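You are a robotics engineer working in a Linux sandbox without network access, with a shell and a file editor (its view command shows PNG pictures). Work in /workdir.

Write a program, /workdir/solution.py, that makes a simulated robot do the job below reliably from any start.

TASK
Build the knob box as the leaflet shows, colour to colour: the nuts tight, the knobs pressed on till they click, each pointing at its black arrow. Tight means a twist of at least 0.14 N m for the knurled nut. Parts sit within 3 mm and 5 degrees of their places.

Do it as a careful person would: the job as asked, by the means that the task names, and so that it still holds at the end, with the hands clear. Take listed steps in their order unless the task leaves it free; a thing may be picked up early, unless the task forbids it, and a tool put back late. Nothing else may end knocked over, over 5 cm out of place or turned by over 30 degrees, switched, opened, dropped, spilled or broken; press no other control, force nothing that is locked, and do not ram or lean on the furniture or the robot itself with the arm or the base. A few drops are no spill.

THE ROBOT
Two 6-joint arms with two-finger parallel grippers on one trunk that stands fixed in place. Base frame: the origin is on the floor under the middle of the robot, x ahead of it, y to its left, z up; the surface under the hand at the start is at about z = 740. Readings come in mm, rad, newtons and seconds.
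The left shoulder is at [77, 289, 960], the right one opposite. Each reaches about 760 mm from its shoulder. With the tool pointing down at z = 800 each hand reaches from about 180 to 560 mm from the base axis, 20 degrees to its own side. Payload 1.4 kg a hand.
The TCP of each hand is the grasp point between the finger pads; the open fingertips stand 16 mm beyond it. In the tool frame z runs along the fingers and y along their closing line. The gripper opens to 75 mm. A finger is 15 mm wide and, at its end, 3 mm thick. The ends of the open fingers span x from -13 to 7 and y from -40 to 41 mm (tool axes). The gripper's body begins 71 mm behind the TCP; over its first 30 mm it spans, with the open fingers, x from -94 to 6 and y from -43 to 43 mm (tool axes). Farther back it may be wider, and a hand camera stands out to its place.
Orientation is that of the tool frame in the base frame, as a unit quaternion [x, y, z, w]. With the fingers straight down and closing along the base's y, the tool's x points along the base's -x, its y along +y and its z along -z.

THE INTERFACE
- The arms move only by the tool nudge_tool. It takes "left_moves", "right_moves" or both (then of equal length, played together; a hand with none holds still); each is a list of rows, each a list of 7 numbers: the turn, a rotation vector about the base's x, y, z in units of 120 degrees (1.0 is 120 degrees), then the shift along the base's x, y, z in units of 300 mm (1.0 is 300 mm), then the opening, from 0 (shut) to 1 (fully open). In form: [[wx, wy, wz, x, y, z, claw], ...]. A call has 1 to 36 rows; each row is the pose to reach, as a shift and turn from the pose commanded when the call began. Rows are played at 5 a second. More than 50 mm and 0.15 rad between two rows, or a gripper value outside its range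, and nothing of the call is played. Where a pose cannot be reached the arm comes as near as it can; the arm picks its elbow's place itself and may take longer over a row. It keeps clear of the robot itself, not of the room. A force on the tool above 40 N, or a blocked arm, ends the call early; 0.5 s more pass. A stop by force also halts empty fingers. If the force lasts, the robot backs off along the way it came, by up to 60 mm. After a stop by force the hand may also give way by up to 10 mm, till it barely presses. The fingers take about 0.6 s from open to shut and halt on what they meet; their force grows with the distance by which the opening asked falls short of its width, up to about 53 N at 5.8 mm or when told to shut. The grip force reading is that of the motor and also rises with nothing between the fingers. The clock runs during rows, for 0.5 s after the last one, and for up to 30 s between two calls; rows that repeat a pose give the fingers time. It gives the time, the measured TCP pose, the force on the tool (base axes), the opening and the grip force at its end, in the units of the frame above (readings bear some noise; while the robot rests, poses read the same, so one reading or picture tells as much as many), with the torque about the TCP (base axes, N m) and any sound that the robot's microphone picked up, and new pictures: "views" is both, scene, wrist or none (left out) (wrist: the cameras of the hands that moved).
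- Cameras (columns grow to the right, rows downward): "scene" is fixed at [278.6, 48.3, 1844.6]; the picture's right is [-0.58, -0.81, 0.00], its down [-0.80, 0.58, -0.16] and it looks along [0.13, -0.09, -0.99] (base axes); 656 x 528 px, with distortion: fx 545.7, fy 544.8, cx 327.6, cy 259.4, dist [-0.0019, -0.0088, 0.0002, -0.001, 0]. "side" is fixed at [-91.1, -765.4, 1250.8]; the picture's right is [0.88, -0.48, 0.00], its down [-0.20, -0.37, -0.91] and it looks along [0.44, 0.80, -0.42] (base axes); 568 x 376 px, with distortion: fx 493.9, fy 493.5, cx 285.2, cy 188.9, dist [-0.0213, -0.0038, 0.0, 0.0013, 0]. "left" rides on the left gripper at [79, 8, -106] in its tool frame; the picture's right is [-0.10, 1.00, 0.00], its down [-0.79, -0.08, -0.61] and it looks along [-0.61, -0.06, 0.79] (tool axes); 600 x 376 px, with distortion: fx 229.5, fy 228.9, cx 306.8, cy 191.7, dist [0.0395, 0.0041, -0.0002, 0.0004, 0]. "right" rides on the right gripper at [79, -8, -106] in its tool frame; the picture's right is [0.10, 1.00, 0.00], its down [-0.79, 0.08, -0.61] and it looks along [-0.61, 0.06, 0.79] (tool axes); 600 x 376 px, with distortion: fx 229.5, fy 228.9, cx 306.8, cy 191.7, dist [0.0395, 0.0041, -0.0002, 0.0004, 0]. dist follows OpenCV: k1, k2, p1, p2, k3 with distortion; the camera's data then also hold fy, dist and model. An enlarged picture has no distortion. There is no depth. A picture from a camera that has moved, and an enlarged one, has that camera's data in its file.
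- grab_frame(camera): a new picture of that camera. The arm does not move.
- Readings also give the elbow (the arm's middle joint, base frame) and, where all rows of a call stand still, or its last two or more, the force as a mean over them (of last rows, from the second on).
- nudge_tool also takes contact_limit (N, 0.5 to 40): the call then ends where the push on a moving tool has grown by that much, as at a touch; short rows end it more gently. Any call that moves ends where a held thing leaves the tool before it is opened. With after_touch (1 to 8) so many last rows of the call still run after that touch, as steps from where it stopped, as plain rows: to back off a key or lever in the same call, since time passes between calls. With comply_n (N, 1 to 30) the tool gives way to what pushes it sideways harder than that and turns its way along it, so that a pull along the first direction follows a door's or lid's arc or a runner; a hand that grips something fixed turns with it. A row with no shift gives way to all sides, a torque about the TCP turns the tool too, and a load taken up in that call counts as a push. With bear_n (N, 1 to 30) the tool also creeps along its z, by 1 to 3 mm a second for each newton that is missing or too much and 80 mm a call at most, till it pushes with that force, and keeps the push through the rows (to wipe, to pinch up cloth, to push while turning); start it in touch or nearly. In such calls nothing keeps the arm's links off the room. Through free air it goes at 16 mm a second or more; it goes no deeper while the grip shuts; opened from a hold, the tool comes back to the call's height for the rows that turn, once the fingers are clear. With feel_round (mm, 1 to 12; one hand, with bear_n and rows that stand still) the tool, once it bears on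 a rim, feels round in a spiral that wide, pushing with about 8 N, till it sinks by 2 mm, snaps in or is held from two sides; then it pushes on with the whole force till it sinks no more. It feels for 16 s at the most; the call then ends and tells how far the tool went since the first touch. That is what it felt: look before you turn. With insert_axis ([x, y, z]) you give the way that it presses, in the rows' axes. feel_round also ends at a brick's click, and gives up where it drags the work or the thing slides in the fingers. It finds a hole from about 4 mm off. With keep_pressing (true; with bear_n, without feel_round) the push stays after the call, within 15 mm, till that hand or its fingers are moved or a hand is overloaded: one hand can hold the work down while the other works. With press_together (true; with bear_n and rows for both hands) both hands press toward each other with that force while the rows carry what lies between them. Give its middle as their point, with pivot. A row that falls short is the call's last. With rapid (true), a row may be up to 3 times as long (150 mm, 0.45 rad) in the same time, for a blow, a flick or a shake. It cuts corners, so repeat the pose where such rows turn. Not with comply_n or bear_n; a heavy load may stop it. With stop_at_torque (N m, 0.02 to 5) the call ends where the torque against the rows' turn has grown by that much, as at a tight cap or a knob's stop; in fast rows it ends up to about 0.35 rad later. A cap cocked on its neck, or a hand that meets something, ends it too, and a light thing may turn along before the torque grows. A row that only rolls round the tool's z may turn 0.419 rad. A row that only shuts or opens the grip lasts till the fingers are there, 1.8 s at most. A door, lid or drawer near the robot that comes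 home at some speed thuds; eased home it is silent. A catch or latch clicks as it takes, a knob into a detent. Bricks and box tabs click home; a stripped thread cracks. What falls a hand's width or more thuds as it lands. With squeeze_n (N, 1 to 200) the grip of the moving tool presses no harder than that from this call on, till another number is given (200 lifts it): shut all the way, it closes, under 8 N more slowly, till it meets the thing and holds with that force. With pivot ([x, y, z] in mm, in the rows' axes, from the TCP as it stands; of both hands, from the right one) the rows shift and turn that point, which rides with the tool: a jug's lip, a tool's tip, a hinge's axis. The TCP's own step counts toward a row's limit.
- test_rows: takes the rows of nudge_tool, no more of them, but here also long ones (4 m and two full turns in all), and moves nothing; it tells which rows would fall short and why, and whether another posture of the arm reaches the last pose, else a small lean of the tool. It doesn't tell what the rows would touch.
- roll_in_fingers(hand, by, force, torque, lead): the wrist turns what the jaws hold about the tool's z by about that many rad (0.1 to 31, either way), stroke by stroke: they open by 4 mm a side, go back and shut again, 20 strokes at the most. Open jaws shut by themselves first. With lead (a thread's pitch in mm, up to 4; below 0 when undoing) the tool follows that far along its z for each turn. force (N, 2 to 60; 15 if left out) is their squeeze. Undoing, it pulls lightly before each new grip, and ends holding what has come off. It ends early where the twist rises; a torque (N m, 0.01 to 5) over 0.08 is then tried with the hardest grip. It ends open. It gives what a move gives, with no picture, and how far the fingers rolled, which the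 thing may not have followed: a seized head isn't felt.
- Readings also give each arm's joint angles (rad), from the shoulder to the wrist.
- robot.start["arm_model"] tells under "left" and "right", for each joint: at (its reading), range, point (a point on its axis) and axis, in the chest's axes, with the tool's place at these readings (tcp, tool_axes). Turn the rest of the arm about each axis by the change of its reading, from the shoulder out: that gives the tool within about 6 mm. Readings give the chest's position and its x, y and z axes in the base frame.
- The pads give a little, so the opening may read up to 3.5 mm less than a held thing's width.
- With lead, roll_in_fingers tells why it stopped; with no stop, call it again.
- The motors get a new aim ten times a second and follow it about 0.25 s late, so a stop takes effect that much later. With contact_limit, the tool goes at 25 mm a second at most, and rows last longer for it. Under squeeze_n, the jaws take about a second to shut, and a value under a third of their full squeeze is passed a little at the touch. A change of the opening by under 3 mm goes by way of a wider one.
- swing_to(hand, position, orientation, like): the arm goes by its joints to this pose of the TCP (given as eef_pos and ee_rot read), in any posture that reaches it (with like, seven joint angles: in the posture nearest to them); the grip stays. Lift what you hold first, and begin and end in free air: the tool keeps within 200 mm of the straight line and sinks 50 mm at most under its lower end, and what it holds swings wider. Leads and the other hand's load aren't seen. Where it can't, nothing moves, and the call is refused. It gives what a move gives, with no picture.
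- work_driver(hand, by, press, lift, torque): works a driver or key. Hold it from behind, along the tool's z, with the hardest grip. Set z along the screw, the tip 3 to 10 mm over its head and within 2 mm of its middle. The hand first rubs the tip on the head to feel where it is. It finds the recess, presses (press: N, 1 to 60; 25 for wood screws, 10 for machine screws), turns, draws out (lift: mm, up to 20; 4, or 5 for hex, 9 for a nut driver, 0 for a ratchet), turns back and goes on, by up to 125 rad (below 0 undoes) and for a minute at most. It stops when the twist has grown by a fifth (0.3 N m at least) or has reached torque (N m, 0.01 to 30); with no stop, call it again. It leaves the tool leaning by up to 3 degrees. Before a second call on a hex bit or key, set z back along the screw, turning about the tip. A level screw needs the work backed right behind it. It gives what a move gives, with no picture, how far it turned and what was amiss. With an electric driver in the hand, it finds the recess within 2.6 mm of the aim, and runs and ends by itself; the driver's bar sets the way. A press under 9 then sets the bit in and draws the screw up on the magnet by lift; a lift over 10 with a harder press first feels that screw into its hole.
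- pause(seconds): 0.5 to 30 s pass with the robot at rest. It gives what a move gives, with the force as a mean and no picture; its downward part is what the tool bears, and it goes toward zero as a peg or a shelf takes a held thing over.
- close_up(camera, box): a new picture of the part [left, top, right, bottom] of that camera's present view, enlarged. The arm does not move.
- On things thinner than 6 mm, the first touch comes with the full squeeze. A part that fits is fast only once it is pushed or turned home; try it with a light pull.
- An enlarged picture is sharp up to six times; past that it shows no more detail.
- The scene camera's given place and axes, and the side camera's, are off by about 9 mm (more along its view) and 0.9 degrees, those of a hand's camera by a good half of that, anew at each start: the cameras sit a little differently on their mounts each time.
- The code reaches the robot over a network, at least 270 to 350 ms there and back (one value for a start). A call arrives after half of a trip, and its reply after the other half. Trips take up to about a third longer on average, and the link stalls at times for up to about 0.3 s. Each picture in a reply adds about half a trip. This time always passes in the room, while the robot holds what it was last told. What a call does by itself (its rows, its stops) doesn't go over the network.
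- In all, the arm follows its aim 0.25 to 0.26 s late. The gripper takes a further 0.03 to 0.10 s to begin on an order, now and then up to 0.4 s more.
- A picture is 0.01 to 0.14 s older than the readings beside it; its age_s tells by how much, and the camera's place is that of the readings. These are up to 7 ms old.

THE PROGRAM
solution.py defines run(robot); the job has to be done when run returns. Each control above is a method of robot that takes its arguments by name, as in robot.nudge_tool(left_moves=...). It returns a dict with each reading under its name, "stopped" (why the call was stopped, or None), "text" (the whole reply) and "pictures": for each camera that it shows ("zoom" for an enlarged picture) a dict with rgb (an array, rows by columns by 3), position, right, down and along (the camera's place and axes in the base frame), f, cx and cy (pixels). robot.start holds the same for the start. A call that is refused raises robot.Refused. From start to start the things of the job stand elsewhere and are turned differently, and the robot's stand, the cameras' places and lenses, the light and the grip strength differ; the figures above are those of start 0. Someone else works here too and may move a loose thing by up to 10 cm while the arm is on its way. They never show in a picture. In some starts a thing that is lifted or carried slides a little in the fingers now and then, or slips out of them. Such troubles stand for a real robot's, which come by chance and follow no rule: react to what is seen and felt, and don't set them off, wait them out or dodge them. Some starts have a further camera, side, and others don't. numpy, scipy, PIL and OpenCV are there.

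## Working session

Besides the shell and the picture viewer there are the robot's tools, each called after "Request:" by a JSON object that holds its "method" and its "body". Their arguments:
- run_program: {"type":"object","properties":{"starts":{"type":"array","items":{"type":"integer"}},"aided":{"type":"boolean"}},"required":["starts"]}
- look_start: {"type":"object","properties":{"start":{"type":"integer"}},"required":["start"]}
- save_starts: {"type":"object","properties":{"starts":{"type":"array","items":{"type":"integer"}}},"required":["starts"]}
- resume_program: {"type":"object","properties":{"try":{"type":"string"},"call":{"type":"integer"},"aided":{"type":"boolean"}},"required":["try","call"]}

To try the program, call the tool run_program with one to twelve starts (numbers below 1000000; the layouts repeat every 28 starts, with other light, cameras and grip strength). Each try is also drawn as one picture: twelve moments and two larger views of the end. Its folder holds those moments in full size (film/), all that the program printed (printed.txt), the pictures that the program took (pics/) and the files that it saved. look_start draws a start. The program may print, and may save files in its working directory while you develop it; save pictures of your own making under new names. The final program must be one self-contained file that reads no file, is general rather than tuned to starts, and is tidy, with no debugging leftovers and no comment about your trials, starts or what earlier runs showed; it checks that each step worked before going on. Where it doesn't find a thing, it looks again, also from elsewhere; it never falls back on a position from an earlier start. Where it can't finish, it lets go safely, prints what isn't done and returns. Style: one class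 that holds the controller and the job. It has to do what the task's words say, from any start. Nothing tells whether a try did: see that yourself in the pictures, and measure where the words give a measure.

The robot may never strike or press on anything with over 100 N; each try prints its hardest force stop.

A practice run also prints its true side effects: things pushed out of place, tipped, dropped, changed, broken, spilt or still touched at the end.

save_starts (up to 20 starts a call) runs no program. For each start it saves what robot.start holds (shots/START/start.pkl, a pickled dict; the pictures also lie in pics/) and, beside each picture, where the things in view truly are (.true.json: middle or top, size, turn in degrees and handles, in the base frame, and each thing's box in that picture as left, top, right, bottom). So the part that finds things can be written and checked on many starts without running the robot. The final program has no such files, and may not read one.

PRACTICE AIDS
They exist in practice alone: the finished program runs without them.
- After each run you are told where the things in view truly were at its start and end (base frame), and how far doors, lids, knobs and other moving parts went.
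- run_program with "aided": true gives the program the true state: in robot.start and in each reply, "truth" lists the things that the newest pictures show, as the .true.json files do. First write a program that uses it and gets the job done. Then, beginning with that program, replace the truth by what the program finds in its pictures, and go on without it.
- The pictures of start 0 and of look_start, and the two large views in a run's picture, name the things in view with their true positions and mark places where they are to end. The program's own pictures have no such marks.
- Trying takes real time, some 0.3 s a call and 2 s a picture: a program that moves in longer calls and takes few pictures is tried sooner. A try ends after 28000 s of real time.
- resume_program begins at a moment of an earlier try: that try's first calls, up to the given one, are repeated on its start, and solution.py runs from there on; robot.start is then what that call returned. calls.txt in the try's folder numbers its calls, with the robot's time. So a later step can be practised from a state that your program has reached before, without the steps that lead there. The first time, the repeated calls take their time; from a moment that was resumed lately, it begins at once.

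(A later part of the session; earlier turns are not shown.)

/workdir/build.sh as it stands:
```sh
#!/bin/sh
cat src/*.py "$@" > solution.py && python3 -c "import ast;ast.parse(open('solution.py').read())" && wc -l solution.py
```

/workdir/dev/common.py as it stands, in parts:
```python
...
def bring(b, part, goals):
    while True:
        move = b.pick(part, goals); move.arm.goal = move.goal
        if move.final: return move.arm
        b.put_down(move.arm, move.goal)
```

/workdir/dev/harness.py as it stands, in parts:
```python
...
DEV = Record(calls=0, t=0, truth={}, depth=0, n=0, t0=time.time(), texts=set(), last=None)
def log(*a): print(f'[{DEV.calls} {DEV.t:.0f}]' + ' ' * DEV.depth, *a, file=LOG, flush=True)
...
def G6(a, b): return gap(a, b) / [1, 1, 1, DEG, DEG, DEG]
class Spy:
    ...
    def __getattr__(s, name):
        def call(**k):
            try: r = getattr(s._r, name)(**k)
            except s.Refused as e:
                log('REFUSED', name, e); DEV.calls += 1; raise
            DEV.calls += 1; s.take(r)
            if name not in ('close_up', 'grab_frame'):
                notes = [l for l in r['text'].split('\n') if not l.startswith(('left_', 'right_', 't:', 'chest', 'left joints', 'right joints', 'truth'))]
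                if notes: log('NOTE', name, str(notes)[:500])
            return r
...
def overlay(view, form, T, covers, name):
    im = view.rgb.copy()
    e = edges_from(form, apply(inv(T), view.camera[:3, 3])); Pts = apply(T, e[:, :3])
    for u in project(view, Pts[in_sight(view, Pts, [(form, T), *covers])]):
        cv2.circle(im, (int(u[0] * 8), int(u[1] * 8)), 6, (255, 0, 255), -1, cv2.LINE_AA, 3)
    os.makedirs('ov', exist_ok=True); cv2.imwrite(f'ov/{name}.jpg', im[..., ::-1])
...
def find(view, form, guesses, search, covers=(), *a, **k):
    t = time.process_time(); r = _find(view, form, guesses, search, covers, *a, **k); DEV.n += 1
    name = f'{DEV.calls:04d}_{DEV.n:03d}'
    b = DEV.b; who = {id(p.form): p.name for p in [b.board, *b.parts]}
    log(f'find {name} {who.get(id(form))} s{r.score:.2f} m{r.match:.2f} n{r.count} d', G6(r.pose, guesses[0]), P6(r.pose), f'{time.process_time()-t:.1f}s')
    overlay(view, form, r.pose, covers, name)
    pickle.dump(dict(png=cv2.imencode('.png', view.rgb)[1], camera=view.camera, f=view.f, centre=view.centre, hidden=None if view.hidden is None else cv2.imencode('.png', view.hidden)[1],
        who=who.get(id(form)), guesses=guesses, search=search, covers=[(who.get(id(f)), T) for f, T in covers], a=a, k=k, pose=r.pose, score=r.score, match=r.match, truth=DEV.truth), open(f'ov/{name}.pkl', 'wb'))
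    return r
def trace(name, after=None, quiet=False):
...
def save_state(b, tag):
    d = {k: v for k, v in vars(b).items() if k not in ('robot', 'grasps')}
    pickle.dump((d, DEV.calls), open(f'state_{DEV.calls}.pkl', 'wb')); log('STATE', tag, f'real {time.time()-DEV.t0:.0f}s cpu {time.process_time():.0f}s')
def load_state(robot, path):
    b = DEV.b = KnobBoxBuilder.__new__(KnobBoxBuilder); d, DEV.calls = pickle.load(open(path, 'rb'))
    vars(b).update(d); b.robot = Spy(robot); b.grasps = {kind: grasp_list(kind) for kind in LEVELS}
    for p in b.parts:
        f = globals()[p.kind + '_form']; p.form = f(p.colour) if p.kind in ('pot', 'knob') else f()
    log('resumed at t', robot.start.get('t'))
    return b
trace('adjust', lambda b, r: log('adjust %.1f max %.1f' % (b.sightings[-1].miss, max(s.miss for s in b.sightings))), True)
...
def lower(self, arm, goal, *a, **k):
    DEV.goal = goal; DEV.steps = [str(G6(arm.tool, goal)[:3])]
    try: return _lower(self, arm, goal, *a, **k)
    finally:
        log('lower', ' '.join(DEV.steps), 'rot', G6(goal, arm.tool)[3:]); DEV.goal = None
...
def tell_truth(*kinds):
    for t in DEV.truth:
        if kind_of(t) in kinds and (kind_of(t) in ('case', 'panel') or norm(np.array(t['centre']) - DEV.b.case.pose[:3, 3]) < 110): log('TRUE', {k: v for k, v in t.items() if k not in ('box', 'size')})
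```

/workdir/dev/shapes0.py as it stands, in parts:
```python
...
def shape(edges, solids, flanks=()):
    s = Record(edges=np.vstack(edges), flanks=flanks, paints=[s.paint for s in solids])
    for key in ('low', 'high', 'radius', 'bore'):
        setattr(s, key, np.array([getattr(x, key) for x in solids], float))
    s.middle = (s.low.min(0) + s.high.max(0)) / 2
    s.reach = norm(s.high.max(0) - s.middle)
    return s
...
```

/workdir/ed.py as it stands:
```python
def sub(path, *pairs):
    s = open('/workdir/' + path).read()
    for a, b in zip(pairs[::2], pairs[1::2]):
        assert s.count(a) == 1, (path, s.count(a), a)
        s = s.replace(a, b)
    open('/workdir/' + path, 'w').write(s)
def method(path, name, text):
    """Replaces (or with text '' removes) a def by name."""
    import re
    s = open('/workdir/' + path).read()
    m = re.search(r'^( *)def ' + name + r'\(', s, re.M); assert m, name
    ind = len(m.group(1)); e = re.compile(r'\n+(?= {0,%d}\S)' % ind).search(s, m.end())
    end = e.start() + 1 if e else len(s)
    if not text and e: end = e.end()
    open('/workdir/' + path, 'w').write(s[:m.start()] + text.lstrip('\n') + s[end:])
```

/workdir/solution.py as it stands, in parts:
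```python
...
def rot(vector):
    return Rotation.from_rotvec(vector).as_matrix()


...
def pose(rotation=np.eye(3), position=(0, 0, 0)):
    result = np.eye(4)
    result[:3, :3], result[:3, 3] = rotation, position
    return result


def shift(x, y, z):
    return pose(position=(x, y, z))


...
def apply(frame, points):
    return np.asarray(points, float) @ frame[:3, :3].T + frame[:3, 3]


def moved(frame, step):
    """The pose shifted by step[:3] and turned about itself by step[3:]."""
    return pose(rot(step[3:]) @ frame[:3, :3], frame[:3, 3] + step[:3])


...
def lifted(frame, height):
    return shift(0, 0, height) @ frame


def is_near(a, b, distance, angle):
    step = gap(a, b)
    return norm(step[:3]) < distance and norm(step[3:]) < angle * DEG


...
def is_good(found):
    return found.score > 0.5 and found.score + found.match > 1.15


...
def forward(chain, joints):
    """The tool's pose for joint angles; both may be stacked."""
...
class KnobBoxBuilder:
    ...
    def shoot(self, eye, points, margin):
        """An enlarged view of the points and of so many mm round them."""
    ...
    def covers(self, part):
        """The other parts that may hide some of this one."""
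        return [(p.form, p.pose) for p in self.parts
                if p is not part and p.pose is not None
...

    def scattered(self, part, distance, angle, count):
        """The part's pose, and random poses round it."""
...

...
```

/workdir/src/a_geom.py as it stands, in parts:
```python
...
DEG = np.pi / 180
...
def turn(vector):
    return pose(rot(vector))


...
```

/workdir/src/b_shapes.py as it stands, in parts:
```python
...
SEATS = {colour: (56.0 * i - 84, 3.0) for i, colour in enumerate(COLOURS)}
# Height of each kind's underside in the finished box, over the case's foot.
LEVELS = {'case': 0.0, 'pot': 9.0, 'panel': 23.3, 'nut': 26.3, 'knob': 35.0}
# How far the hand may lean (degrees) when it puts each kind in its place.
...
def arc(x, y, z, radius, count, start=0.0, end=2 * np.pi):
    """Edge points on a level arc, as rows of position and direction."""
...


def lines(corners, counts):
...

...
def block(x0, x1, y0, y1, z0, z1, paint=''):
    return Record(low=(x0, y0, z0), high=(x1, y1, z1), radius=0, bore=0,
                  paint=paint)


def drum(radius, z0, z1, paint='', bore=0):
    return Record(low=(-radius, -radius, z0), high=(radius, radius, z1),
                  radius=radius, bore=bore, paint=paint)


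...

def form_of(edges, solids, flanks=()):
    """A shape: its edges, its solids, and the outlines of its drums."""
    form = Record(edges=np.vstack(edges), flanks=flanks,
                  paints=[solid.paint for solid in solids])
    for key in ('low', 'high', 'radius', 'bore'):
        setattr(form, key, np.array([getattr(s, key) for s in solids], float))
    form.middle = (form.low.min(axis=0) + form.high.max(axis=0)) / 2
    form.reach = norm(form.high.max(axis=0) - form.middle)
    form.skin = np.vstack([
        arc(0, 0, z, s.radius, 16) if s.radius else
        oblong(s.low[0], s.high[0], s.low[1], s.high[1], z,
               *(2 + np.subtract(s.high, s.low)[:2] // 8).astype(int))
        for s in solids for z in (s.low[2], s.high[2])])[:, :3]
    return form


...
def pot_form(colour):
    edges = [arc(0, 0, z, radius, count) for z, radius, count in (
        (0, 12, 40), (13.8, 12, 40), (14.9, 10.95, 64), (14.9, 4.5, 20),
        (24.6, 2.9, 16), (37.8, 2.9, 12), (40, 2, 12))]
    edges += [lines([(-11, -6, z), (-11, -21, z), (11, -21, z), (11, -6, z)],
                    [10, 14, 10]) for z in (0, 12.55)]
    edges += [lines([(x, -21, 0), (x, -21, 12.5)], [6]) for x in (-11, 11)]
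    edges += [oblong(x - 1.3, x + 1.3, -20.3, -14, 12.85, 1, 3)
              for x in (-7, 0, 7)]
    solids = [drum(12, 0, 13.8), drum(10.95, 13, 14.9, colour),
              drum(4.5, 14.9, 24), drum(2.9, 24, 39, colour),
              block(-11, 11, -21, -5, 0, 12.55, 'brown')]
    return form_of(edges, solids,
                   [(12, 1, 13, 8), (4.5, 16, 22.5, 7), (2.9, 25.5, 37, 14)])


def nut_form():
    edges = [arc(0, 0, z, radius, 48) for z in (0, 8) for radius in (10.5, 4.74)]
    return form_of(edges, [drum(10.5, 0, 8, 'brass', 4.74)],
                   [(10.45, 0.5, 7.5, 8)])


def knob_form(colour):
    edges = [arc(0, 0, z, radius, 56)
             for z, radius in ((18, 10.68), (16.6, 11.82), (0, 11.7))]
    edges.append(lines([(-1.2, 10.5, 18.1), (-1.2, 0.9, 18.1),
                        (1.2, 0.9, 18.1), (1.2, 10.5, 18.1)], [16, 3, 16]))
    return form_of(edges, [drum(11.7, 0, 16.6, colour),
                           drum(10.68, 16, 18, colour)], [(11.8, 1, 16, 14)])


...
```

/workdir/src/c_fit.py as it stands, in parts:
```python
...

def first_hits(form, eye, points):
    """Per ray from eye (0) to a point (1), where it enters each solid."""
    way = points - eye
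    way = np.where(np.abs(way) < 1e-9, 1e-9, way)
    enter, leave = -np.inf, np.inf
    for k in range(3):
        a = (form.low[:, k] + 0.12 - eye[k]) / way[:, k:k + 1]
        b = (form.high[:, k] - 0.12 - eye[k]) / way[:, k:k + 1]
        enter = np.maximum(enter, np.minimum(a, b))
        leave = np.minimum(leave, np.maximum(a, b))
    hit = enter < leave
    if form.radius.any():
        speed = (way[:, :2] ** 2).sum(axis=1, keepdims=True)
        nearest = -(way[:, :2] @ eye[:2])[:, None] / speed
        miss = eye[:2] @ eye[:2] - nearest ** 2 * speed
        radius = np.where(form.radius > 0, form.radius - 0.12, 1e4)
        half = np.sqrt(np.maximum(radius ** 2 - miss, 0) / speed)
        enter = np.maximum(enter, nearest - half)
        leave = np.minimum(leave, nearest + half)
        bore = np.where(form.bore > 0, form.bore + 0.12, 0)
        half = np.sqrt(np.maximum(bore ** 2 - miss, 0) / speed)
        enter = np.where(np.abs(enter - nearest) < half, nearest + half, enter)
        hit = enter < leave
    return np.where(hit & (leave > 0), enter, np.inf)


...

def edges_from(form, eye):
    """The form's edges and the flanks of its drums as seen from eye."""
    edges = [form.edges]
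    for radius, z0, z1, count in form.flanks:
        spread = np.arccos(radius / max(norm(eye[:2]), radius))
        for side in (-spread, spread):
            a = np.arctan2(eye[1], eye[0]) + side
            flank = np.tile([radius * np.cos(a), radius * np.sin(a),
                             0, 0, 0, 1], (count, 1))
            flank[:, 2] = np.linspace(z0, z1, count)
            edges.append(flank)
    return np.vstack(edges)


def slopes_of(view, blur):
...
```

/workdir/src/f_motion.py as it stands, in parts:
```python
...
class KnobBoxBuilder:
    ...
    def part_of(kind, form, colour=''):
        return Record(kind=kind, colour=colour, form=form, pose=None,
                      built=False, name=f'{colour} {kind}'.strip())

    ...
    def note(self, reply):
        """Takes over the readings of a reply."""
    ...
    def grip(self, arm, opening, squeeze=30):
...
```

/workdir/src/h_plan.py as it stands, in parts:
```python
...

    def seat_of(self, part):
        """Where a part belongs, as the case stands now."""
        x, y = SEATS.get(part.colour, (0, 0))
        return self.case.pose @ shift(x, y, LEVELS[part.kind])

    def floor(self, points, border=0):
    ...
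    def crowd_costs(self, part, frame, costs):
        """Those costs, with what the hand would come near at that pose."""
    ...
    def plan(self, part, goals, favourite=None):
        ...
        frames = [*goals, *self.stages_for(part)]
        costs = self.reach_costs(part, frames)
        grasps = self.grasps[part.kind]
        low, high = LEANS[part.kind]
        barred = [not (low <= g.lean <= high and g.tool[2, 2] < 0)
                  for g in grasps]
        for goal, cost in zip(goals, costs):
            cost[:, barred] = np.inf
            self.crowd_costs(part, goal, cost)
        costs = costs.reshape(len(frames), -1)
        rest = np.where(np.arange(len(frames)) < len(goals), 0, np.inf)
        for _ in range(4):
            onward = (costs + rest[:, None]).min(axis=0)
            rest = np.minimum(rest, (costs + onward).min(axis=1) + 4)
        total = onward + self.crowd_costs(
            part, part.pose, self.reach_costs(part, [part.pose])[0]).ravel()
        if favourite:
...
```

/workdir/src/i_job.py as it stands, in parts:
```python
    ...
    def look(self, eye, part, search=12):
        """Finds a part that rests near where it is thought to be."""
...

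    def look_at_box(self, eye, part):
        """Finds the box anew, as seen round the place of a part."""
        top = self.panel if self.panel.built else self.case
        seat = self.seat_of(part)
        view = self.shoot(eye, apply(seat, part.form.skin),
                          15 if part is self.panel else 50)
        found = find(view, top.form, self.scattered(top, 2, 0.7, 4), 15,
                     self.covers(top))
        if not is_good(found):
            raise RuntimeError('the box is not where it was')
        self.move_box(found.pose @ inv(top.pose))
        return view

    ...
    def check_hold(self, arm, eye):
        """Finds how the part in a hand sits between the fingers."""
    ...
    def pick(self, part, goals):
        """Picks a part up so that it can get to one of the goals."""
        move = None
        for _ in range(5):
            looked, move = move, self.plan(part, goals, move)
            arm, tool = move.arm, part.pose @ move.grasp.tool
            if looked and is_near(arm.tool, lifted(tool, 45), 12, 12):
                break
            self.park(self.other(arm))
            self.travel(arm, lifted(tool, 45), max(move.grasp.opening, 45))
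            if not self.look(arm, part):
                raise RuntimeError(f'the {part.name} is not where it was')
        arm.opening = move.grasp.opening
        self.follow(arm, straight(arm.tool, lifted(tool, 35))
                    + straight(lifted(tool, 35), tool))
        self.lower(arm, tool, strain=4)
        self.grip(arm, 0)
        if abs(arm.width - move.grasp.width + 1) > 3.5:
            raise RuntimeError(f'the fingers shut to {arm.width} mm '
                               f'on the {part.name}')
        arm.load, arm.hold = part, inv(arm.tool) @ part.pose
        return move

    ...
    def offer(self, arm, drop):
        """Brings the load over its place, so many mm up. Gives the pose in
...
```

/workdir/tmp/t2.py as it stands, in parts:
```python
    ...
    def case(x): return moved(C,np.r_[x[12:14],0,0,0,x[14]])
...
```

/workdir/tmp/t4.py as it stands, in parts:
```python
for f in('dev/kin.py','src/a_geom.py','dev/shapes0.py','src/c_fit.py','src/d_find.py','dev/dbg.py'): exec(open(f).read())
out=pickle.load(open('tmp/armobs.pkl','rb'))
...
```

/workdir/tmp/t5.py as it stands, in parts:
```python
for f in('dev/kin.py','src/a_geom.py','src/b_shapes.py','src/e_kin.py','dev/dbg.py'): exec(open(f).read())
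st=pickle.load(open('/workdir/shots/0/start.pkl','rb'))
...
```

View /workdir/tmp/a.png

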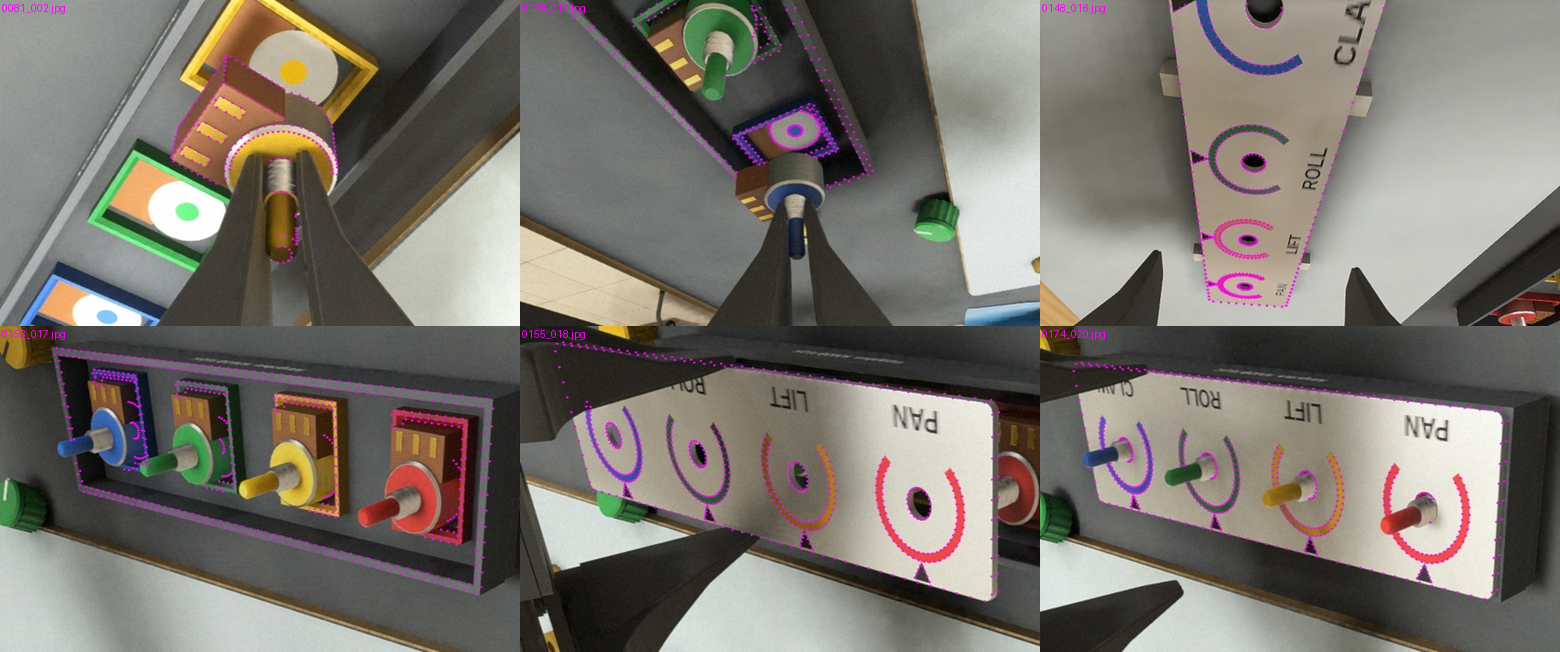

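```bash
cd /workdir && python3 - <<'E'
from ed import *
sub('src/b_shapes.py',"'pot': 9.0, 'panel': 23.3, 'nut': 26.3","'pot': 8.5, 'panel': 23.0, 'nut': 26.0")
sub('src/i_job.py',"""        self.lower(arm, tool, strain=4)
""","""        self.lower(arm, tool, beyond=8 * (part.kind == 'nut'), strain=2.5)
""")
E
cat > dev/x3.py <<'E'
def run(robot):
    b = load_state(robot, '/workdir/runs/012_start3/state_175.pkl')
    try:
        p = b.nuts[1]
        arm = bring(b, p, [b.seat_of(p) @ turn(Z * a * 60 * DEG) for a in range(6)])
        goal = b.offer(arm, 23)
        b.lower(arm, goal, 23, beyond=3, strain=7)
        b.check_hold(arm, arm); b.look_at_box(arm, p); log('SEAT', G6(p.pose, b.seat_of(p)), arm.read); tell_truth('nut', 'case'); b.grip(arm, 0); save_state(b, 'nut on')
        for i in range(5):
            r = b.robot.roll_in_fingers(hand=arm.name, by=6.3, force=20, torque=0.2, lead=1.5); b.note(r)
            log('rolled', r.get('fingers rolled'), r.get('strokes'), arm.width, 'tool', G6(arm.tool, goal), arm.force, arm.torque)
            b.look(arm, p); b.look_at_box(arm, p); log('SEAT', G6(p.pose, b.seat_of(p))); tell_truth('nut', 'case')
    except Exception: log(traceback.format_exc())
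E
./build.sh dev/harness.py dev/common.py dev/x3.py
```

```text
1435 solution.py
```

Request:
{"method": "resume_program", "body": {"try": "012_start3", "call": 175, "aided": true}}

```text
start 3: the program ran to its end; ended at 352 s after 0 calls; force stops 0; side effects: none; picture: runs/013_start3/film.png
truly, at the start (base frame, mm): knob box case middle [342.0, -25.0, 752.0], turned -90.0 degrees; red potentiometer middle [642.0, 73.0, 769.0], turned -60.0 degrees; yellow potentiometer middle [593.0, 223.0, 769.0], turned -163.0 degrees; green potentiometer middle [391.0, 209.0, 765.0], turned 110.0 degrees; blue potentiometer middle [602.0, 280.0, 769.0], turned 44.0 degrees; front panel middle [543.0, -35.0, 758.0], turned -90.0 degrees; knurled nut middle [450.0, 208.0, 753.0], turned 33.0 degrees; red knob middle [524.0, -288.0, 758.0], turned -121.0 degrees; knurled nut middle [526.0, 294.0, 753.0], turned 37.0 degrees; yellow knob middle [313.0, -181.0, 749.0], turned -134.0 degrees; knurled nut middle [466.0, -325.0, 753.0], turned 87.0 degrees; green knob middle [394.0, -214.0, 753.0], turned 95.0 degrees; knurled nut middle [519.0, -352.0, 753.0], turned 59.0 degrees; blue knob middle [503.0, -197.0, 758.0], turned -110.0 degrees; knob project board middle [555.0, -35.0, 748.0], turned -90.0 degrees
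truly, at the end (base frame, mm): knob box case middle [342.0, -25.0, 752.0], turned -90.0 degrees; red potentiometer middle [341.0, 59.0, 768.0], turned -91.0 degrees; yellow potentiometer middle [341.0, 3.0, 768.0], turned -91.0 degrees; green potentiometer middle [341.0, -53.0, 768.0], turned -91.0 degrees; blue potentiometer middle [341.0, -109.0, 768.0], turned -91.0 degrees; front panel middle [343.0, -26.0, 765.0], turned -90.0 degrees; knurled nut middle [450.0, 208.0, 753.0], turned 33.0 degrees; red knob middle [524.0, -288.0, 758.0], turned -121.0 degrees; knurled nut middle [526.0, 294.0, 753.0], turned 37.0 degrees; yellow knob middle [313.0, -181.0, 749.0], turned -134.0 degrees; knurled nut middle [466.0, -325.0, 753.0], turned 87.0 degrees; green knob middle [394.0, -214.0, 753.0], turned 95.0 degrees; knurled nut middle [519.0, -352.0, 753.0], turned 59.0 degrees; blue knob middle [503.0, -197.0, 758.0], turned -110.0 degrees; knob project board middle [555.0, -35.0, 748.0], turned -90.0 degrees
```

```bash
cd /workdir && ./lg 013 560
```

```text
[175 351] resumed at t 351.4
[175 351] pick yellow nut 
[175 351] ERR plan no hand can get at the yellow nut
[175 351] Traceback (most recent call last):
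 File "solution.py", line 1427, in run
 arm = bring(b, p, [b.seat_of(p) @ turn(Z * a * 60 * DEG) for a in range(6)])
 File "solution.py", line 1420, in bring
 move = b.pick(part, goals); move.arm.goal = move.goal
 File "solution.py", line 1352, in g
 try: r = f(self, *a, **k)
 ~^^^^^^^^^^^^^^^
 File "solution.py", line 1229, in pick
 looked, move = move, self.plan(part, goals, move)
 ~~~~~~~~~^^^^^^^^^^^^^^^^^^^
 File "solution.py", line 1352, in g
 try: r = f(self, *a, **k)
 ~^^^^^^^^^^^^^^^
 File "solution.py", line 1180, in plan
 raise RuntimeError(f'no hand can get at the {part.name}')
RuntimeError: no hand can get at the yellow nut
```

```bash
cd /workdir && python3 - <<'E'
from ed import *
sub('src/b_shapes.py','''    form = Record(edges=np.vstack(edges), flanks=flanks,
                  paints=[solid.paint for solid in solids])
''','''    form = Record(edges=np.vstack(edges), solids=solids,
                  paints=[solid.paint for solid in solids])
''',
'''def form_of(edges, solids, flanks=()):
    """A shape: its edges, its solids, and the outlines of its drums."""''','''def form_of(edges, solids):
    """A shape: the edges that it shows and the solids that it is made of."""''',
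'''    form.middle = (form.low''','''    form.centres = (form.low + form.high)[:, :2] / 2
    form.middle = (form.low''',
'''        arc(0, 0, z, s.radius, 16) if''','''        arc(*centre, z, s.radius, 16) if''',
'''        for s in solids for z in (s.low[2], s.high[2])])[:, :3]
    return form
''','''        for s, centre in zip(solids, form.centres)
        for z in (s.low[2], s.high[2])])[:, :3]
    return form


def joined(forms, offsets):
    """One shape made of several, each shifted by its offset."""
    pairs = list(zip(forms, offsets))
    return form_of(
        [form.edges + np.r_[offset, 0, 0, 0] for form, offset in pairs],
        [Record(**vars(s) | {'low': s.low + offset, 'high': s.high + offset})
         for form, offset in pairs for s in form.solids])
''',
'''radius=0, bore=0,
                  paint=paint)''','''radius=0, bore=0,
                  paint=paint, flank=0)''',
'''def drum(radius, z0, z1, paint='', bore=0):
''','''def drum(radius, z0, z1, paint='', flank=0, bore=0):
    """An upright cylinder with so many edge points on either flank."""
''',"bore=bore, paint=paint)","bore=bore, paint=paint, flank=flank)",
'''    solids = [drum(12, 0, 13.8), drum(10.95, 13, 14.9, colour),
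              drum(4.5, 14.9, 24), drum(2.9, 24, 39, colour),
              block(-11, 11, -21, -5, 0, 12.55, 'brown')]
    return form_of(edges, solids,
                   [(12, 1, 13, 8), (4.5, 16, 22.5, 7), (2.9, 25.5, 37, 14)])
''','''    return form_of(edges, [
        drum(12, 0, 13.8, '', 8), drum(10.95, 13, 14.9, colour),
        drum(4.5, 14.9, 24, '', 7), drum(2.9, 24, 39, colour, 14),
        block(-11, 11, -21, -5, 0, 12.55, 'brown')])
''',
'''[drum(10.5, 0, 8, 'brass', 4.74)],
                   [(10.45, 0.5, 7.5, 8)])''',"[drum(10.5, 0, 8, 'brass', 8, 4.74)])",
'''[drum(11.7, 0, 16.6, colour),
                           drum(10.68, 16, 18, colour)], [(11.8, 1, 16, 14)])''','''[drum(11.75, 0, 16.6, colour, 14),
                           drum(10.68, 16, 18, colour)])''')
method('src/c_fit.py','first_hits','''
def first_hits(form, eye, points):
    """Per ray from eye (0) to a point (1), where it enters each solid."""
    way = points - eye
    way = np.where(np.abs(way) < 1e-9, 1e-9, way)
    enter, leave = -np.inf, np.inf
    for k in range(3):
        a = (form.low[:, k] + 0.12 - eye[k]) / way[:, k:k + 1]
        b = (form.high[:, k] - 0.12 - eye[k]) / way[:, k:k + 1]
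        enter = np.maximum(enter, np.minimum(a, b))
        leave = np.minimum(leave, np.maximum(a, b))
    ray, solid = np.nonzero((enter < leave) & (form.radius > 0))
    way, start = way[ray, :2], eye[:2] - form.centres[solid]
    speed = (way ** 2).sum(axis=1)
    nearest = -(way * start).sum(axis=1) / speed
    miss = (start ** 2).sum(axis=1) - nearest ** 2 * speed
    outer, inner = (np.sqrt(np.maximum(radius[solid] ** 2 - miss, 0) / speed)
                    for radius in (form.radius - 0.12, form.bore * 1.025))
    first = np.maximum(enter[ray, solid], nearest - outer)
    enter[ray, solid] = np.where(np.abs(first - nearest) < inner,
                                 nearest + inner, first)
    leave[ray, solid] = np.minimum(leave[ray, solid], nearest + outer)
    return np.where((enter < leave) & (leave > 0), enter, np.inf)
''')
method('src/c_fit.py','edges_from','''
def edges_from(form, eye):
    """The form's edges and the flanks of its drums as seen from eye."""
    edges = [form.edges]
    for solid, centre in zip(form.solids, form.centres):
        if solid.flank:
            x, y = eye[:2] - centre
            spread = np.arccos(min(solid.radius / np.hypot(x, y), 1))
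            for angle in np.arctan2(y, x) + (-spread, spread):
                foot = centre + solid.radius * rot(Z * angle)[:2, 0]
                edges.append(lines([(*foot, solid.low[2]),
                                    (*foot, solid.high[2] - 1)], [solid.flank]))
    return np.vstack(edges)
''')
method('src/h_plan.py','seat_of','''
    def seat_of(self, part):
        """Where a part belongs, as the case stands now."""
        return self.case.pose @ shift(*part.seat)
''')
sub('src/f_motion.py',"""                      built=False, name=f'{colour} {kind}'.strip())""","""                      seat=np.array([*SEATS.get(colour, (0, 0)), LEVELS[kind]]),
                      built=False, name=f'{colour} {kind}'.strip())""")
method('src/i_job.py','look_at_box','''
    def look_at_box(self, eye, part):
        """Finds the box anew, as seen round the place of a part."""
        view = self.shoot(eye, apply(self.seat_of(part), part.form.skin),
                          15 if part is self.panel else 60)
        found = find(view, self.case.form, self.scattered(self.case, 2, 0.7, 4),
                     15, self.covers(self.case))
        if not is_good(found):
            raise RuntimeError('the box is not where it was')
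        self.case.pose = found.pose
        return view
''')
method('src/i_job.py','move_box','''
    def add_to_box(self, part):
        """From now on the part counts as a piece of the case's shape."""
        part.built, part.pose = True, None
        self.case.form = joined([self.case.form, part.form],
                                [np.zeros(3), part.seat])
''')
sub('src/h_plan.py',"""            self.crowd_costs(part, goal, cost)""","""            self.crowd_costs(part, lifted(goal, 8 * (part.kind in ('nut', 'panel'))), cost)""")
sub('dev/harness.py',"""    log('resumed at t'""","""    for p in b.parts[1:]:
        if p.built: b.add_to_box(p)
    log('resumed at t'""","k=k, pose=r.pose","k=k, built=[p.name for p in b.parts[1:] if p.built], pose=r.pose")
E
cat > dry.py <<'E'
"""Dry run of solution.py on a kinematic stand-in; find returns its first guess."""
import os,sys,pickle
os.makedirs('/workdir/tmp/dry',exist_ok=True);os.chdir('/workdir/tmp/dry')
exec(compile(open('/workdir/solution.py').read(),'/workdir/solution.py','exec'))
class Fake:
    class Refused(Exception): pass
    def __init__(s,n):
        s.start=pickle.load(open(f'/workdir/runs/004_start{n}/data.pkl','rb'))['start'];s.truth=pickle.load(open(f'/workdir/runs/004_start{n}/data.pkl','rb'))['truth'];s.r=dict(s.start);s.r['text']='';s.T={}
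    def set(s,h,T):
        s.T[h]=T;s.r[h+'_eef_pos']=T[:3,3].tolist();s.r[h+'_ee_rot']=Rotation.from_matrix(T[:3,:3]).as_quat().tolist();return dict(s.r)
    def sync(s):
        for a in DEV.b.arms:
            if a.name not in s.T: s.set(a.name,forward(a.nominal,a.aim))
    def swing_to(s,hand,position,orientation): s.sync();return s.set(hand,pose(Rotation.from_quat(orientation).as_matrix(),position))
    def nudge_tool(s,**k):
        s.sync()
        for h in('left','right'):
            if h+'_moves' in k:
                M=np.array(k[h+'_moves']);assert 0<len(M)<=36 and 0<=M[:,6].min() and M[:,6].max()<=1;s.r['t']+=.85+.2*len(M)
                Ts=[s.T[h]]+[moved(s.T[h],np.r_[m[3:6]*300,m[:3]*120*DEG]) for m in M];f=3 if k.get('rapid') else 1
                assert all(is_near(a,b,50*f,.15*f/DEG) for a,b in zip(Ts,Ts[1:]))
                s.r[h+'_width']=M[-1,6]*75 or DEV.w;s.set(h,Ts[-1])
        return dict(s.r)
    def roll_in_fingers(s,**k): s.sync();return dict(s.r)
    pause=roll_in_fingers
    def close_up(s,camera,box):
        assert box[0]>=0 and box[1]>=0 and box[2]>box[0]
        return {'pictures':{'zoom':s.start['pictures'][camera]},'truth':s.truth}
def find(view,form,guesses,*a,**k): return Record(pose=guesses[0].copy(),score=.9,match=1.,count=300,weight=np.diag([10]*3+[1e5]*3))
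DEV.w=21
trace('plan',lambda b,r,*a:setattr(DEV,'w',r.grasp.width-1),True)
run(Fake(int(sys.argv[1]) if len(sys.argv)>1 else 3))
print(''.join(open('log.txt').readlines()[-int(sys.argv[2] if len(sys.argv)>2 else 8):])[-3000:])
E
./build.sh dev/harness.py dev/common.py dev/x3.py && python3 dry.py 3 40 | cut -c1-200
```

```text
1444 solution.pyTraceback (most recent call last):
  File "/workdir/dry.py", line 32, in <module>
    run(Fake(int(sys.argv[1]) if len(sys.argv)>1 else 3))
    ~~~^^^^^^^^^^^^^^^^^^^^^^^^^^^^^^^^^^^^^^^^^^^^^^^^^^
  File "/workdir/solution.py", line 1433, in run
    b = load_state(robot, '/workdir/runs/012_start3/state_175.pkl')
  File "/workdir/solution.py", line 1376, in load_state
    if p.built: b.add_to_box(p)
                ~~~~~~~~~~~~^^^
  File "/workdir/solution.py", line 1222, in add_to_box
    [np.zeros(3), part.seat])
                  ^^^^^^^^^
AttributeError: 'types.SimpleNamespace' object has no attribute 'seat'
```

```bash
cd /workdir && python3 - <<'E'
from ed import *
sub('dev/harness.py',"""else f()
""","""else f()
        p.seat = b.part_of(p.kind, p.form, p.colour).seat
""")
sub('src/f_motion.py',"LEVELS[kind]]","LEVELS.get(kind, 0)]")
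E
./build.sh dev/harness.py dev/common.py dev/x3.py && python3 dry.py 3 40 | grep -v TRUE| cut -c1-200; head -12 tmp/dry/log.txt | cut -c1-200
```

```text
1445 solution.py
[182 17]  travel left [335.6  10.2 814.8] miss [ 4.4  0.5  6.5 -0.2 -0.9  0.8]
[185 18]  NOTE nudge_tool ['']
[186 19]  NOTE nudge_tool ['']
[187 20]  NOTE nudge_tool ['']
[188 21]  NOTE nudge_tool ['']
[189 22]  NOTE nudge_tool ['']
[190 23]  NOTE nudge_tool ['']
[191 24]  NOTE nudge_tool ['']
[192 25]  NOTE nudge_tool ['']
[193 26]  NOTE nudge_tool ['']
[194 27]  NOTE nudge_tool ['']
[195 28]  NOTE nudge_tool ['']
[196 29]  NOTE nudge_tool ['']
[197 30]  NOTE nudge_tool ['']
[197 30] lower [-4.4 -0.5 38.5] (-0.9 -0.1 z34.0 F-0) (-0.2 -0.0 z30.9 F-0) (-0.0 -0.0 z27.9 F-0) (-0.0 -0.0 z24.9 F-0) (-0.0 -0.0 z21.9 F-0) (-0.0 -0.0 z18.9 F-0) (-0.0 -0.0 z15.9 F-0) (-0.0 -0.0 z12
[199 30] SEAT [-0.   0.  -2.1  0.6  0.1 60. ] [ 0.9  0.8  1.5  0.8  1.6 -0.5]
[200 31]  NOTE nudge_tool ['']
[200 31] grip left (0,) 20 F [ 0.1 -0.8 -0.4]
[200 31] STATE nut on real 1s cpu 1s
[201 31] NOTE roll_in_fingers ['']
[201 31] rolled None None 20 tool [-0.  -0.  -2.1  0.   0.  -0. ] [ 0.1 -0.8 -0.4] [-0. -0. -0.]
[203 31] SEAT [-0.   0.  -2.1  0.6  0.1 60. ]
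[204 31] NOTE roll_in_fingers ['']
[204 31] rolled None None 20 tool [-0.  -0.  -2.1  0.   0.  -0. ] [ 0.1 -0.8 -0.4] [-0. -0. -0.]
[206 31] SEAT [-0.   0.  -2.1  0.6  0.1 60. ]
[207 31] NOTE roll_in_fingers ['']
[207 31] rolled None None 20 tool [-0.  -0.  -2.1  0.   0.  -0. ] [ 0.1 -0.8 -0.4] [-0. -0. -0.]
[209 31] SEAT [-0.   0.  -2.1  0.6  0.1 60. ]
[210 31] NOTE roll_in_fingers ['']
[210 31] rolled None None 20 tool [-0.  -0.  -2.1  0.   0.  -0. ] [ 0.1 -0.8 -0.4] [-0. -0. -0.]
[212 31] SEAT [-0.   0.  -2.1  0.6  0.1 60. ]
[213 31] NOTE roll_in_fingers ['']
[213 31] rolled None None 20 tool [-0.  -0.  -2.1  0.   0.  -0. ] [ 0.1 -0.8 -0.4] [-0. -0. -0.]
[215 31] SEAT [-0.   0.  -2.1  0.6  0.1 60. ]

[175 0] resumed at t 0.0
[175 0] pick yellow nut 
[175 0]   plan yellow nut left lean 0 idx 341 final True [334.9   9.3 762.3] yaw-29.1 tilt0.6
[176 4]   NOTE nudge_tool ['']
[176 4]  travel right [ 210. -330.  960.] miss [ 4.1  1.5 -0.3  0.5 -0.2  0.8]
[177 8]   NOTE nudge_tool ['']
[177 8]  travel left [439.2 215.1 810.4] miss [ 3.8  3.5  6.2  0.3 -0.8 -0.1]
[178 8]   plan yellow nut left lean 0 idx 341 final True [334.9   9.3 762.3] yaw-29.1 tilt0.6
[179 10]  NOTE nudge_tool ['']
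[180 11]   NOTE nudge_tool ['']
[180 11]  lower [-2.6  5.  -6. ] (-0.5 1.0 z-9.0 F-0) rot [-0.4 -0.4  0. ]
[181 12]   NOTE nudge_tool ['']
```

```bash
cd /workdir && sed -i "s/if not l.startswith(('left_', 'right_', 't:', 'chest', 'left joints'/if l and not l.startswith(('left_', 'right_', 't:', 'chest', 'left joints'/" dev/harness.py && ./build.sh dev/harness.py dev/common.py dev/x3.py && ls runs | tail -2
```

```text
1445 solution.py
012_start3
013_start3
```

Request:
{"method": "resume_program", "body": {"try": "012_start3", "call": 175, "aided": true}}

```text
start 3: the program ran to its end; ended at 570 s after 41 calls; force stops 0; side effects: kb pot green is still touched; picture: runs/014_start3/film.png
truly, at the start (base frame, mm): knob box case middle [342.0, -25.0, 752.0], turned -90.0 degrees; red potentiometer middle [642.0, 73.0, 769.0], turned -60.0 degrees; yellow potentiometer middle [593.0, 223.0, 769.0], turned -163.0 degrees; green potentiometer middle [391.0, 209.0, 765.0], turned 110.0 degrees; blue potentiometer middle [602.0, 280.0, 769.0], turned 44.0 degrees; front panel middle [543.0, -35.0, 758.0], turned -90.0 degrees; knurled nut middle [450.0, 208.0, 753.0], turned 33.0 degrees; red knob middle [524.0, -288.0, 758.0], turned -121.0 degrees; knurled nut middle [526.0, 294.0, 753.0], turned 37.0 degrees; yellow knob middle [313.0, -181.0, 749.0], turned -134.0 degrees; knurled nut middle [466.0, -325.0, 753.0], turned 87.0 degrees; green knob middle [394.0, -214.0, 753.0], turned 95.0 degrees; knurled nut middle [519.0, -352.0, 753.0], turned 59.0 degrees; blue knob middle [503.0, -197.0, 758.0], turned -110.0 degrees; knob project board middle [555.0, -35.0, 748.0], turned -90.0 degrees
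truly, at the end (base frame, mm): knob box case middle [342.0, -25.0, 752.0], turned -94.0 degrees; red potentiometer middle [347.0, 59.0, 768.0], turned -94.0 degrees; yellow potentiometer middle [343.0, 3.0, 768.0], turned -94.0 degrees; green potentiometer middle [339.0, -54.0, 768.0], turned -94.0 degrees; blue potentiometer middle [335.0, -109.0, 768.0], turned -95.0 degrees; front panel middle [343.0, -25.0, 765.0], turned -94.0 degrees; knurled nut middle [347.0, 3.0, 775.0], turned 82.0 degrees; red knob middle [524.0, -288.0, 758.0], turned -121.0 degrees; knurled nut middle [526.0, 294.0, 753.0], turned 37.0 degrees; yellow knob middle [313.0, -181.0, 749.0], turned -134.0 degrees; knurled nut middle [466.0, -325.0, 753.0], turned 87.0 degrees; green knob middle [394.0, -214.0, 753.0], turned 95.0 degrees; knurled nut middle [519.0, -352.0, 753.0], turned 59.0 degrees; blue knob middle [503.0, -197.0, 758.0], turned -110.0 degrees; knob project board middle [555.0, -35.0, 748.0], turned -90.0 degrees; blue wiping cloth middle [525.0, -538.0, 754.0], its own corners [[651.0, -649.0, 741.0], [653.0, -458.0, 741.0], [401.0, -447.0, 741.0], [395.0, -606.0, 741.0]], 45% lying open
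```

```bash
cd /workdir && ./lg 014 560
```

```text
[175 351] resumed at t 351.4
[175 351] pick yellow nut 
[175 351] plan yellow nut left lean 0 idx 341 final True [334.9 9.3 762.3] yaw-29.1 tilt0.6
[176 356] travel right [210. -330. 960.] miss [0.1 0. -2.1 0.1 0.2 -0.1]
[177 360] travel left [439.2 215.1 810.4] miss [-0.9 0.6 0.5 0.2 -0.1 0.1]
[178 360] find 0178_001 yellow nut s0.71 m0.95 n156 d [-4.1 1.8 -2.9 -0.5 0.4 1.8] [435.1 217. 746.1] yaw35.8 tilt0.7 0.1s
[178 360] plan yellow nut left lean 0 idx 341 final True [334.9 9.3 762.3] yaw-29.1 tilt0.6
[181 365] lower [1.1 1.9 -0.2] (1.2 2.0 z-1.5 F2) (0.8 0.7 z-1.8 F6) rot [0.1 0.1 -0.]
[182 367] grip left (0,) 19.5 F [-0.6 0.8 3.8]
[182 367] offer left 23
[183 372] travel left [338.2 9.4 821.9] miss [0.6 3.3 0.2 0.8 -1. 0.2]
[184 372] find 0184_002 yellow nut s0.64 m0.90 n109 d [3.1 1.4 -0.2 -0. -0.1 1.5] [337.1 7.2 807.] yaw-27.8 tilt1.9 0.1s
[185 372] find 0185_003 case s0.82 m0.92 n478 d [1.3 -3.6 4.6 -0.8 -0.2 -0.2] [333.3 -22.4 741.1] yaw-89.3 tilt1.0 0.4s
[198 387] lower [1.2 1.2 40.5] (-0.9 2.4 z32.4 F0) (-0.8 0.4 z31.4 F0) (-1.0 -0.9 z27.5 F0) (-0.9 -1.2 z26.2 F1) (-0.7 -0.8 z22.9 F1) (0.6 -0.1 z19.3 F0) (0.1 -0.7 z16.9 F1) (-1.0 0.1 z13.8 F0) (-0.1 -0.4 z10.4 F1) (0.2 1.0 z7.5 F3) (-0.2 0.6 z7.4 F4) (-0.1 1.1 z6.8 F4) (-0.5 -0.3 z6.8 F4) rot [-0.6 0.1 0.2]
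[199 387] find 0199_004 yellow nut s0.54 m0.80 n87 d [-0.1 0.5 0.4 0.9 0.6 0.9] [335.6 6.3 773.8] yaw-28.6 tilt1.2 0.1s
[200 387] find 0200_005 case s0.80 m0.84 n474 d [-0.1 -0.5 -0.4 0.4 -0.6 -0.1] [333.2 -22.9 740.6] yaw-89.5 tilt0.5 0.4s
[200 387] SEAT [-0.3 1. 7.4 1.4 1. 60.9] [0.9 0.8 1.4 0.8 1.6 -0.5]
[200 387] TRUE {'name': 'knob box case', 'centre': [342.0, -25.0, 752.0], 'yaw': -90.0, 'tilt': 0, 'foot_top_z': [740.0, 763.0]}
[200 387] TRUE {'name': 'knurled nut', 'centre': [345.0, 2.0, 776.0], 'yaw': -35.0, 'tilt': 1, 'foot_top_z': [772.0, 780.0]}
[201 390] grip left (0,) 19.5 F [-1. 1.2 5.]
[201 390] STATE nut on real 62s cpu 3s
[202 448] NOTE roll_in_fingers ['fingers rolled: 1.065', 'strokes: 3', 'stopped: the twist at the wrist rose to the torque asked for']
[202 448] rolled 1.065 3 74.7 tool [-3.7 -2.5 -0.7 -0. 0.7 -12.8] [-1.5 2.4 0.2] [-0. -0. 0.]
[203 448] find 0203_006 yellow nut s0.56 m0.84 n127 d [0.6 -0.3 -1.1 -0.2 0.1 -1.] [336.2 6.1 772.8] yaw-29.6 tilt1.2 0.1s
[204 448] find 0204_007 case s0.84 m0.90 n665 d [-2.7 0.4 0.8 -0.2 2.1 -3.] [330.5 -22.5 741.5] yaw-92.4 tilt2.2 0.5s
[204 448] SEAT [0.6 0.4 5.8 2.7 -0.7 62.8]
[204 448] TRUE {'name': 'knob box case', 'centre': [342.0, -25.0, 752.0], 'yaw': -93.0, 'tilt': 0, 'foot_top_z': [740.0, 763.0]}
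[204 448] TRUE {'name': 'knurled nut', 'centre': [347.0, 3.0, 776.0], 'yaw': -95.0, 'tilt': 0, 'foot_top_z': [772.0, 780.0]}
[205 463] NOTE roll_in_fingers ['fingers rolled: 0.0', 'strokes: 2', 'stopped: the twist at the wrist rose to the torque asked for']
[205 463] rolled 0.0 2 73.2 tool [-3. -2.8 0.1 -0.3 0.3 -16.4] [-0.9 1.4 0.] [-0. -0. 0.1]
[206 463] find 0206_008 yellow nut s0.48 m0.87 n123 d [-0.9 -2.8 -2.4 2.1 2.1 -0.] [335.3 3.3 770.4] yaw-29.6 tilt4.1 0.1s
[207 463] find 0207_009 case s0.80 m0.91 n682 d [0.4 0.1 0.8 0.1 -1.4 -1.] [330.9 -22.5 742.3] yaw-93.5 tilt0.8 0.5s
[207 463] SEAT [0.3 0.5 4.8 1.8 0.5 63.9]
[207 463] TRUE {'name': 'knob box case', 'centre': [342.0, -25.0, 752.0], 'yaw': -93.0, 'tilt': 0, 'foot_top_z': [740.0, 763.0]}
[207 463] TRUE {'name': 'knurled nut', 'centre': [347.0, 3.0, 776.0], 'yaw': -95.0, 'tilt': 0, 'foot_top_z': [772.0, 780.0]}
[208 477] NOTE roll_in_fingers ['fingers rolled: 0.0', 'strokes: 2', 'stopped: the twist at the wrist rose to the torque asked for']
[208 477] rolled 0.0 2 73.5 tool [-2.8 -3.8 0.1 -1.2 -0.3 -18.] [-0.5 0.4 0.1] [-0. 0. 0.]
[209 477] find 0209_010 yellow nut s0.50 m0.85 n118 d [-0.4 -3.5 -2.9 1.9 1.1 0.4] [335.8 2.6 769.9] yaw-29.1 tilt3.2 0.1s
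[210 477] find 0210_011 case s0.82 m0.91 n680 d [0.2 -0.3 -0.1 -0.1 -0. -0.4] [331.1 -22.7 742.2] yaw-93.9 tilt0.9 0.5s
[210 477] SEAT [-0.5 -2.7 2.1 4.2 0.4 64.7]
[210 477] TRUE {'name': 'knob box case', 'centre': [342.0, -25.0, 752.0], 'yaw': -93.0, 'tilt': 0, 'foot_top_z': [740.0, 763.0]}
[210 477] TRUE {'name': 'knurled nut', 'centre': [347.0, 3.0, 776.0], 'yaw': -96.0, 'tilt': 0, 'foot_top_z': [772.0, 780.0]}
[211 501] NOTE roll_in_fingers ['fingers rolled: 0.0', 'strokes: 1', 'stopped: the grip shut on nothing']
[211 501] rolled 0.0 1 20.1 tool [0.1 -4.1 2.9 -1.3 -1.4 -18.5] [1.3 -1.4 1.9] [0.1 0. 0.]
[212 501] find 0212_012 yellow nut s0.50 m0.89 n75 d [0.8 -0.8 -2.2 -1.8 1.2 -0.6] [336.5 1.8 767.7] yaw-29.8 tilt3.4 0.1s
[213 501] find 0213_013 case s0.83 m0.75 n400 d [1.1 0.8 -0.4 0. 0. -0.2] [332.2 -22. 741.7] yaw-94.0 tilt0.9 0.5s
[213 501] SEAT [-1.7 -3.4 2.5 4.2 0.3 64.9]
[213 501] TRUE {'name': 'knob box case', 'centre': [342.0, -25.0, 752.0], 'yaw': -94.0, 'tilt': 0, 'foot_top_z': [740.0, 763.0]}
[213 501] TRUE {'name': 'knurled nut', 'centre': [348.0, 3.0, 776.0], 'yaw': -94.0, 'tilt': 0, 'foot_top_z': [772.0, 780.0]}
[214 569] NOTE roll_in_fingers ['fingers rolled: 3.299', 'strokes: 3']
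[214 569] rolled 3.299 3 74.7 tool [7.7 -9. 4.3 0.2 -4.9 -90.1] [-0.1 0.6 2.] [-0.1 -0. 0.]
[215 569] find 0215_014 yellow nut s0.54 m0.83 n128 d [0.8 2.4 1. -3.2 -3.3 -0.] [336.6 5. 770.9] yaw-29.1 tilt1.4 0.1s
[216 569] find 0216_015 case s0.81 m0.79 n568 d [0.2 -1.2 0.4 -0. 0. 0.2] [332.4 -23.1 742.1] yaw-93.8 tilt0.9 0.4s
[216 569] SEAT [-0.9 0.2 3.2 -0.5 -0.8 64.7]
[216 569] TRUE {'name': 'knob box case', 'centre': [342.0, -25.0, 752.0], 'yaw': -94.0, 'tilt': 0, 'foot_top_z': [740.0, 763.0]}
[216 569] TRUE {'name': 'knurled nut', 'centre': [347.0, 3.0, 775.0], 'yaw': 82.0, 'tilt': 0, 'foot_top_z': [771.0, 779.0]}
```

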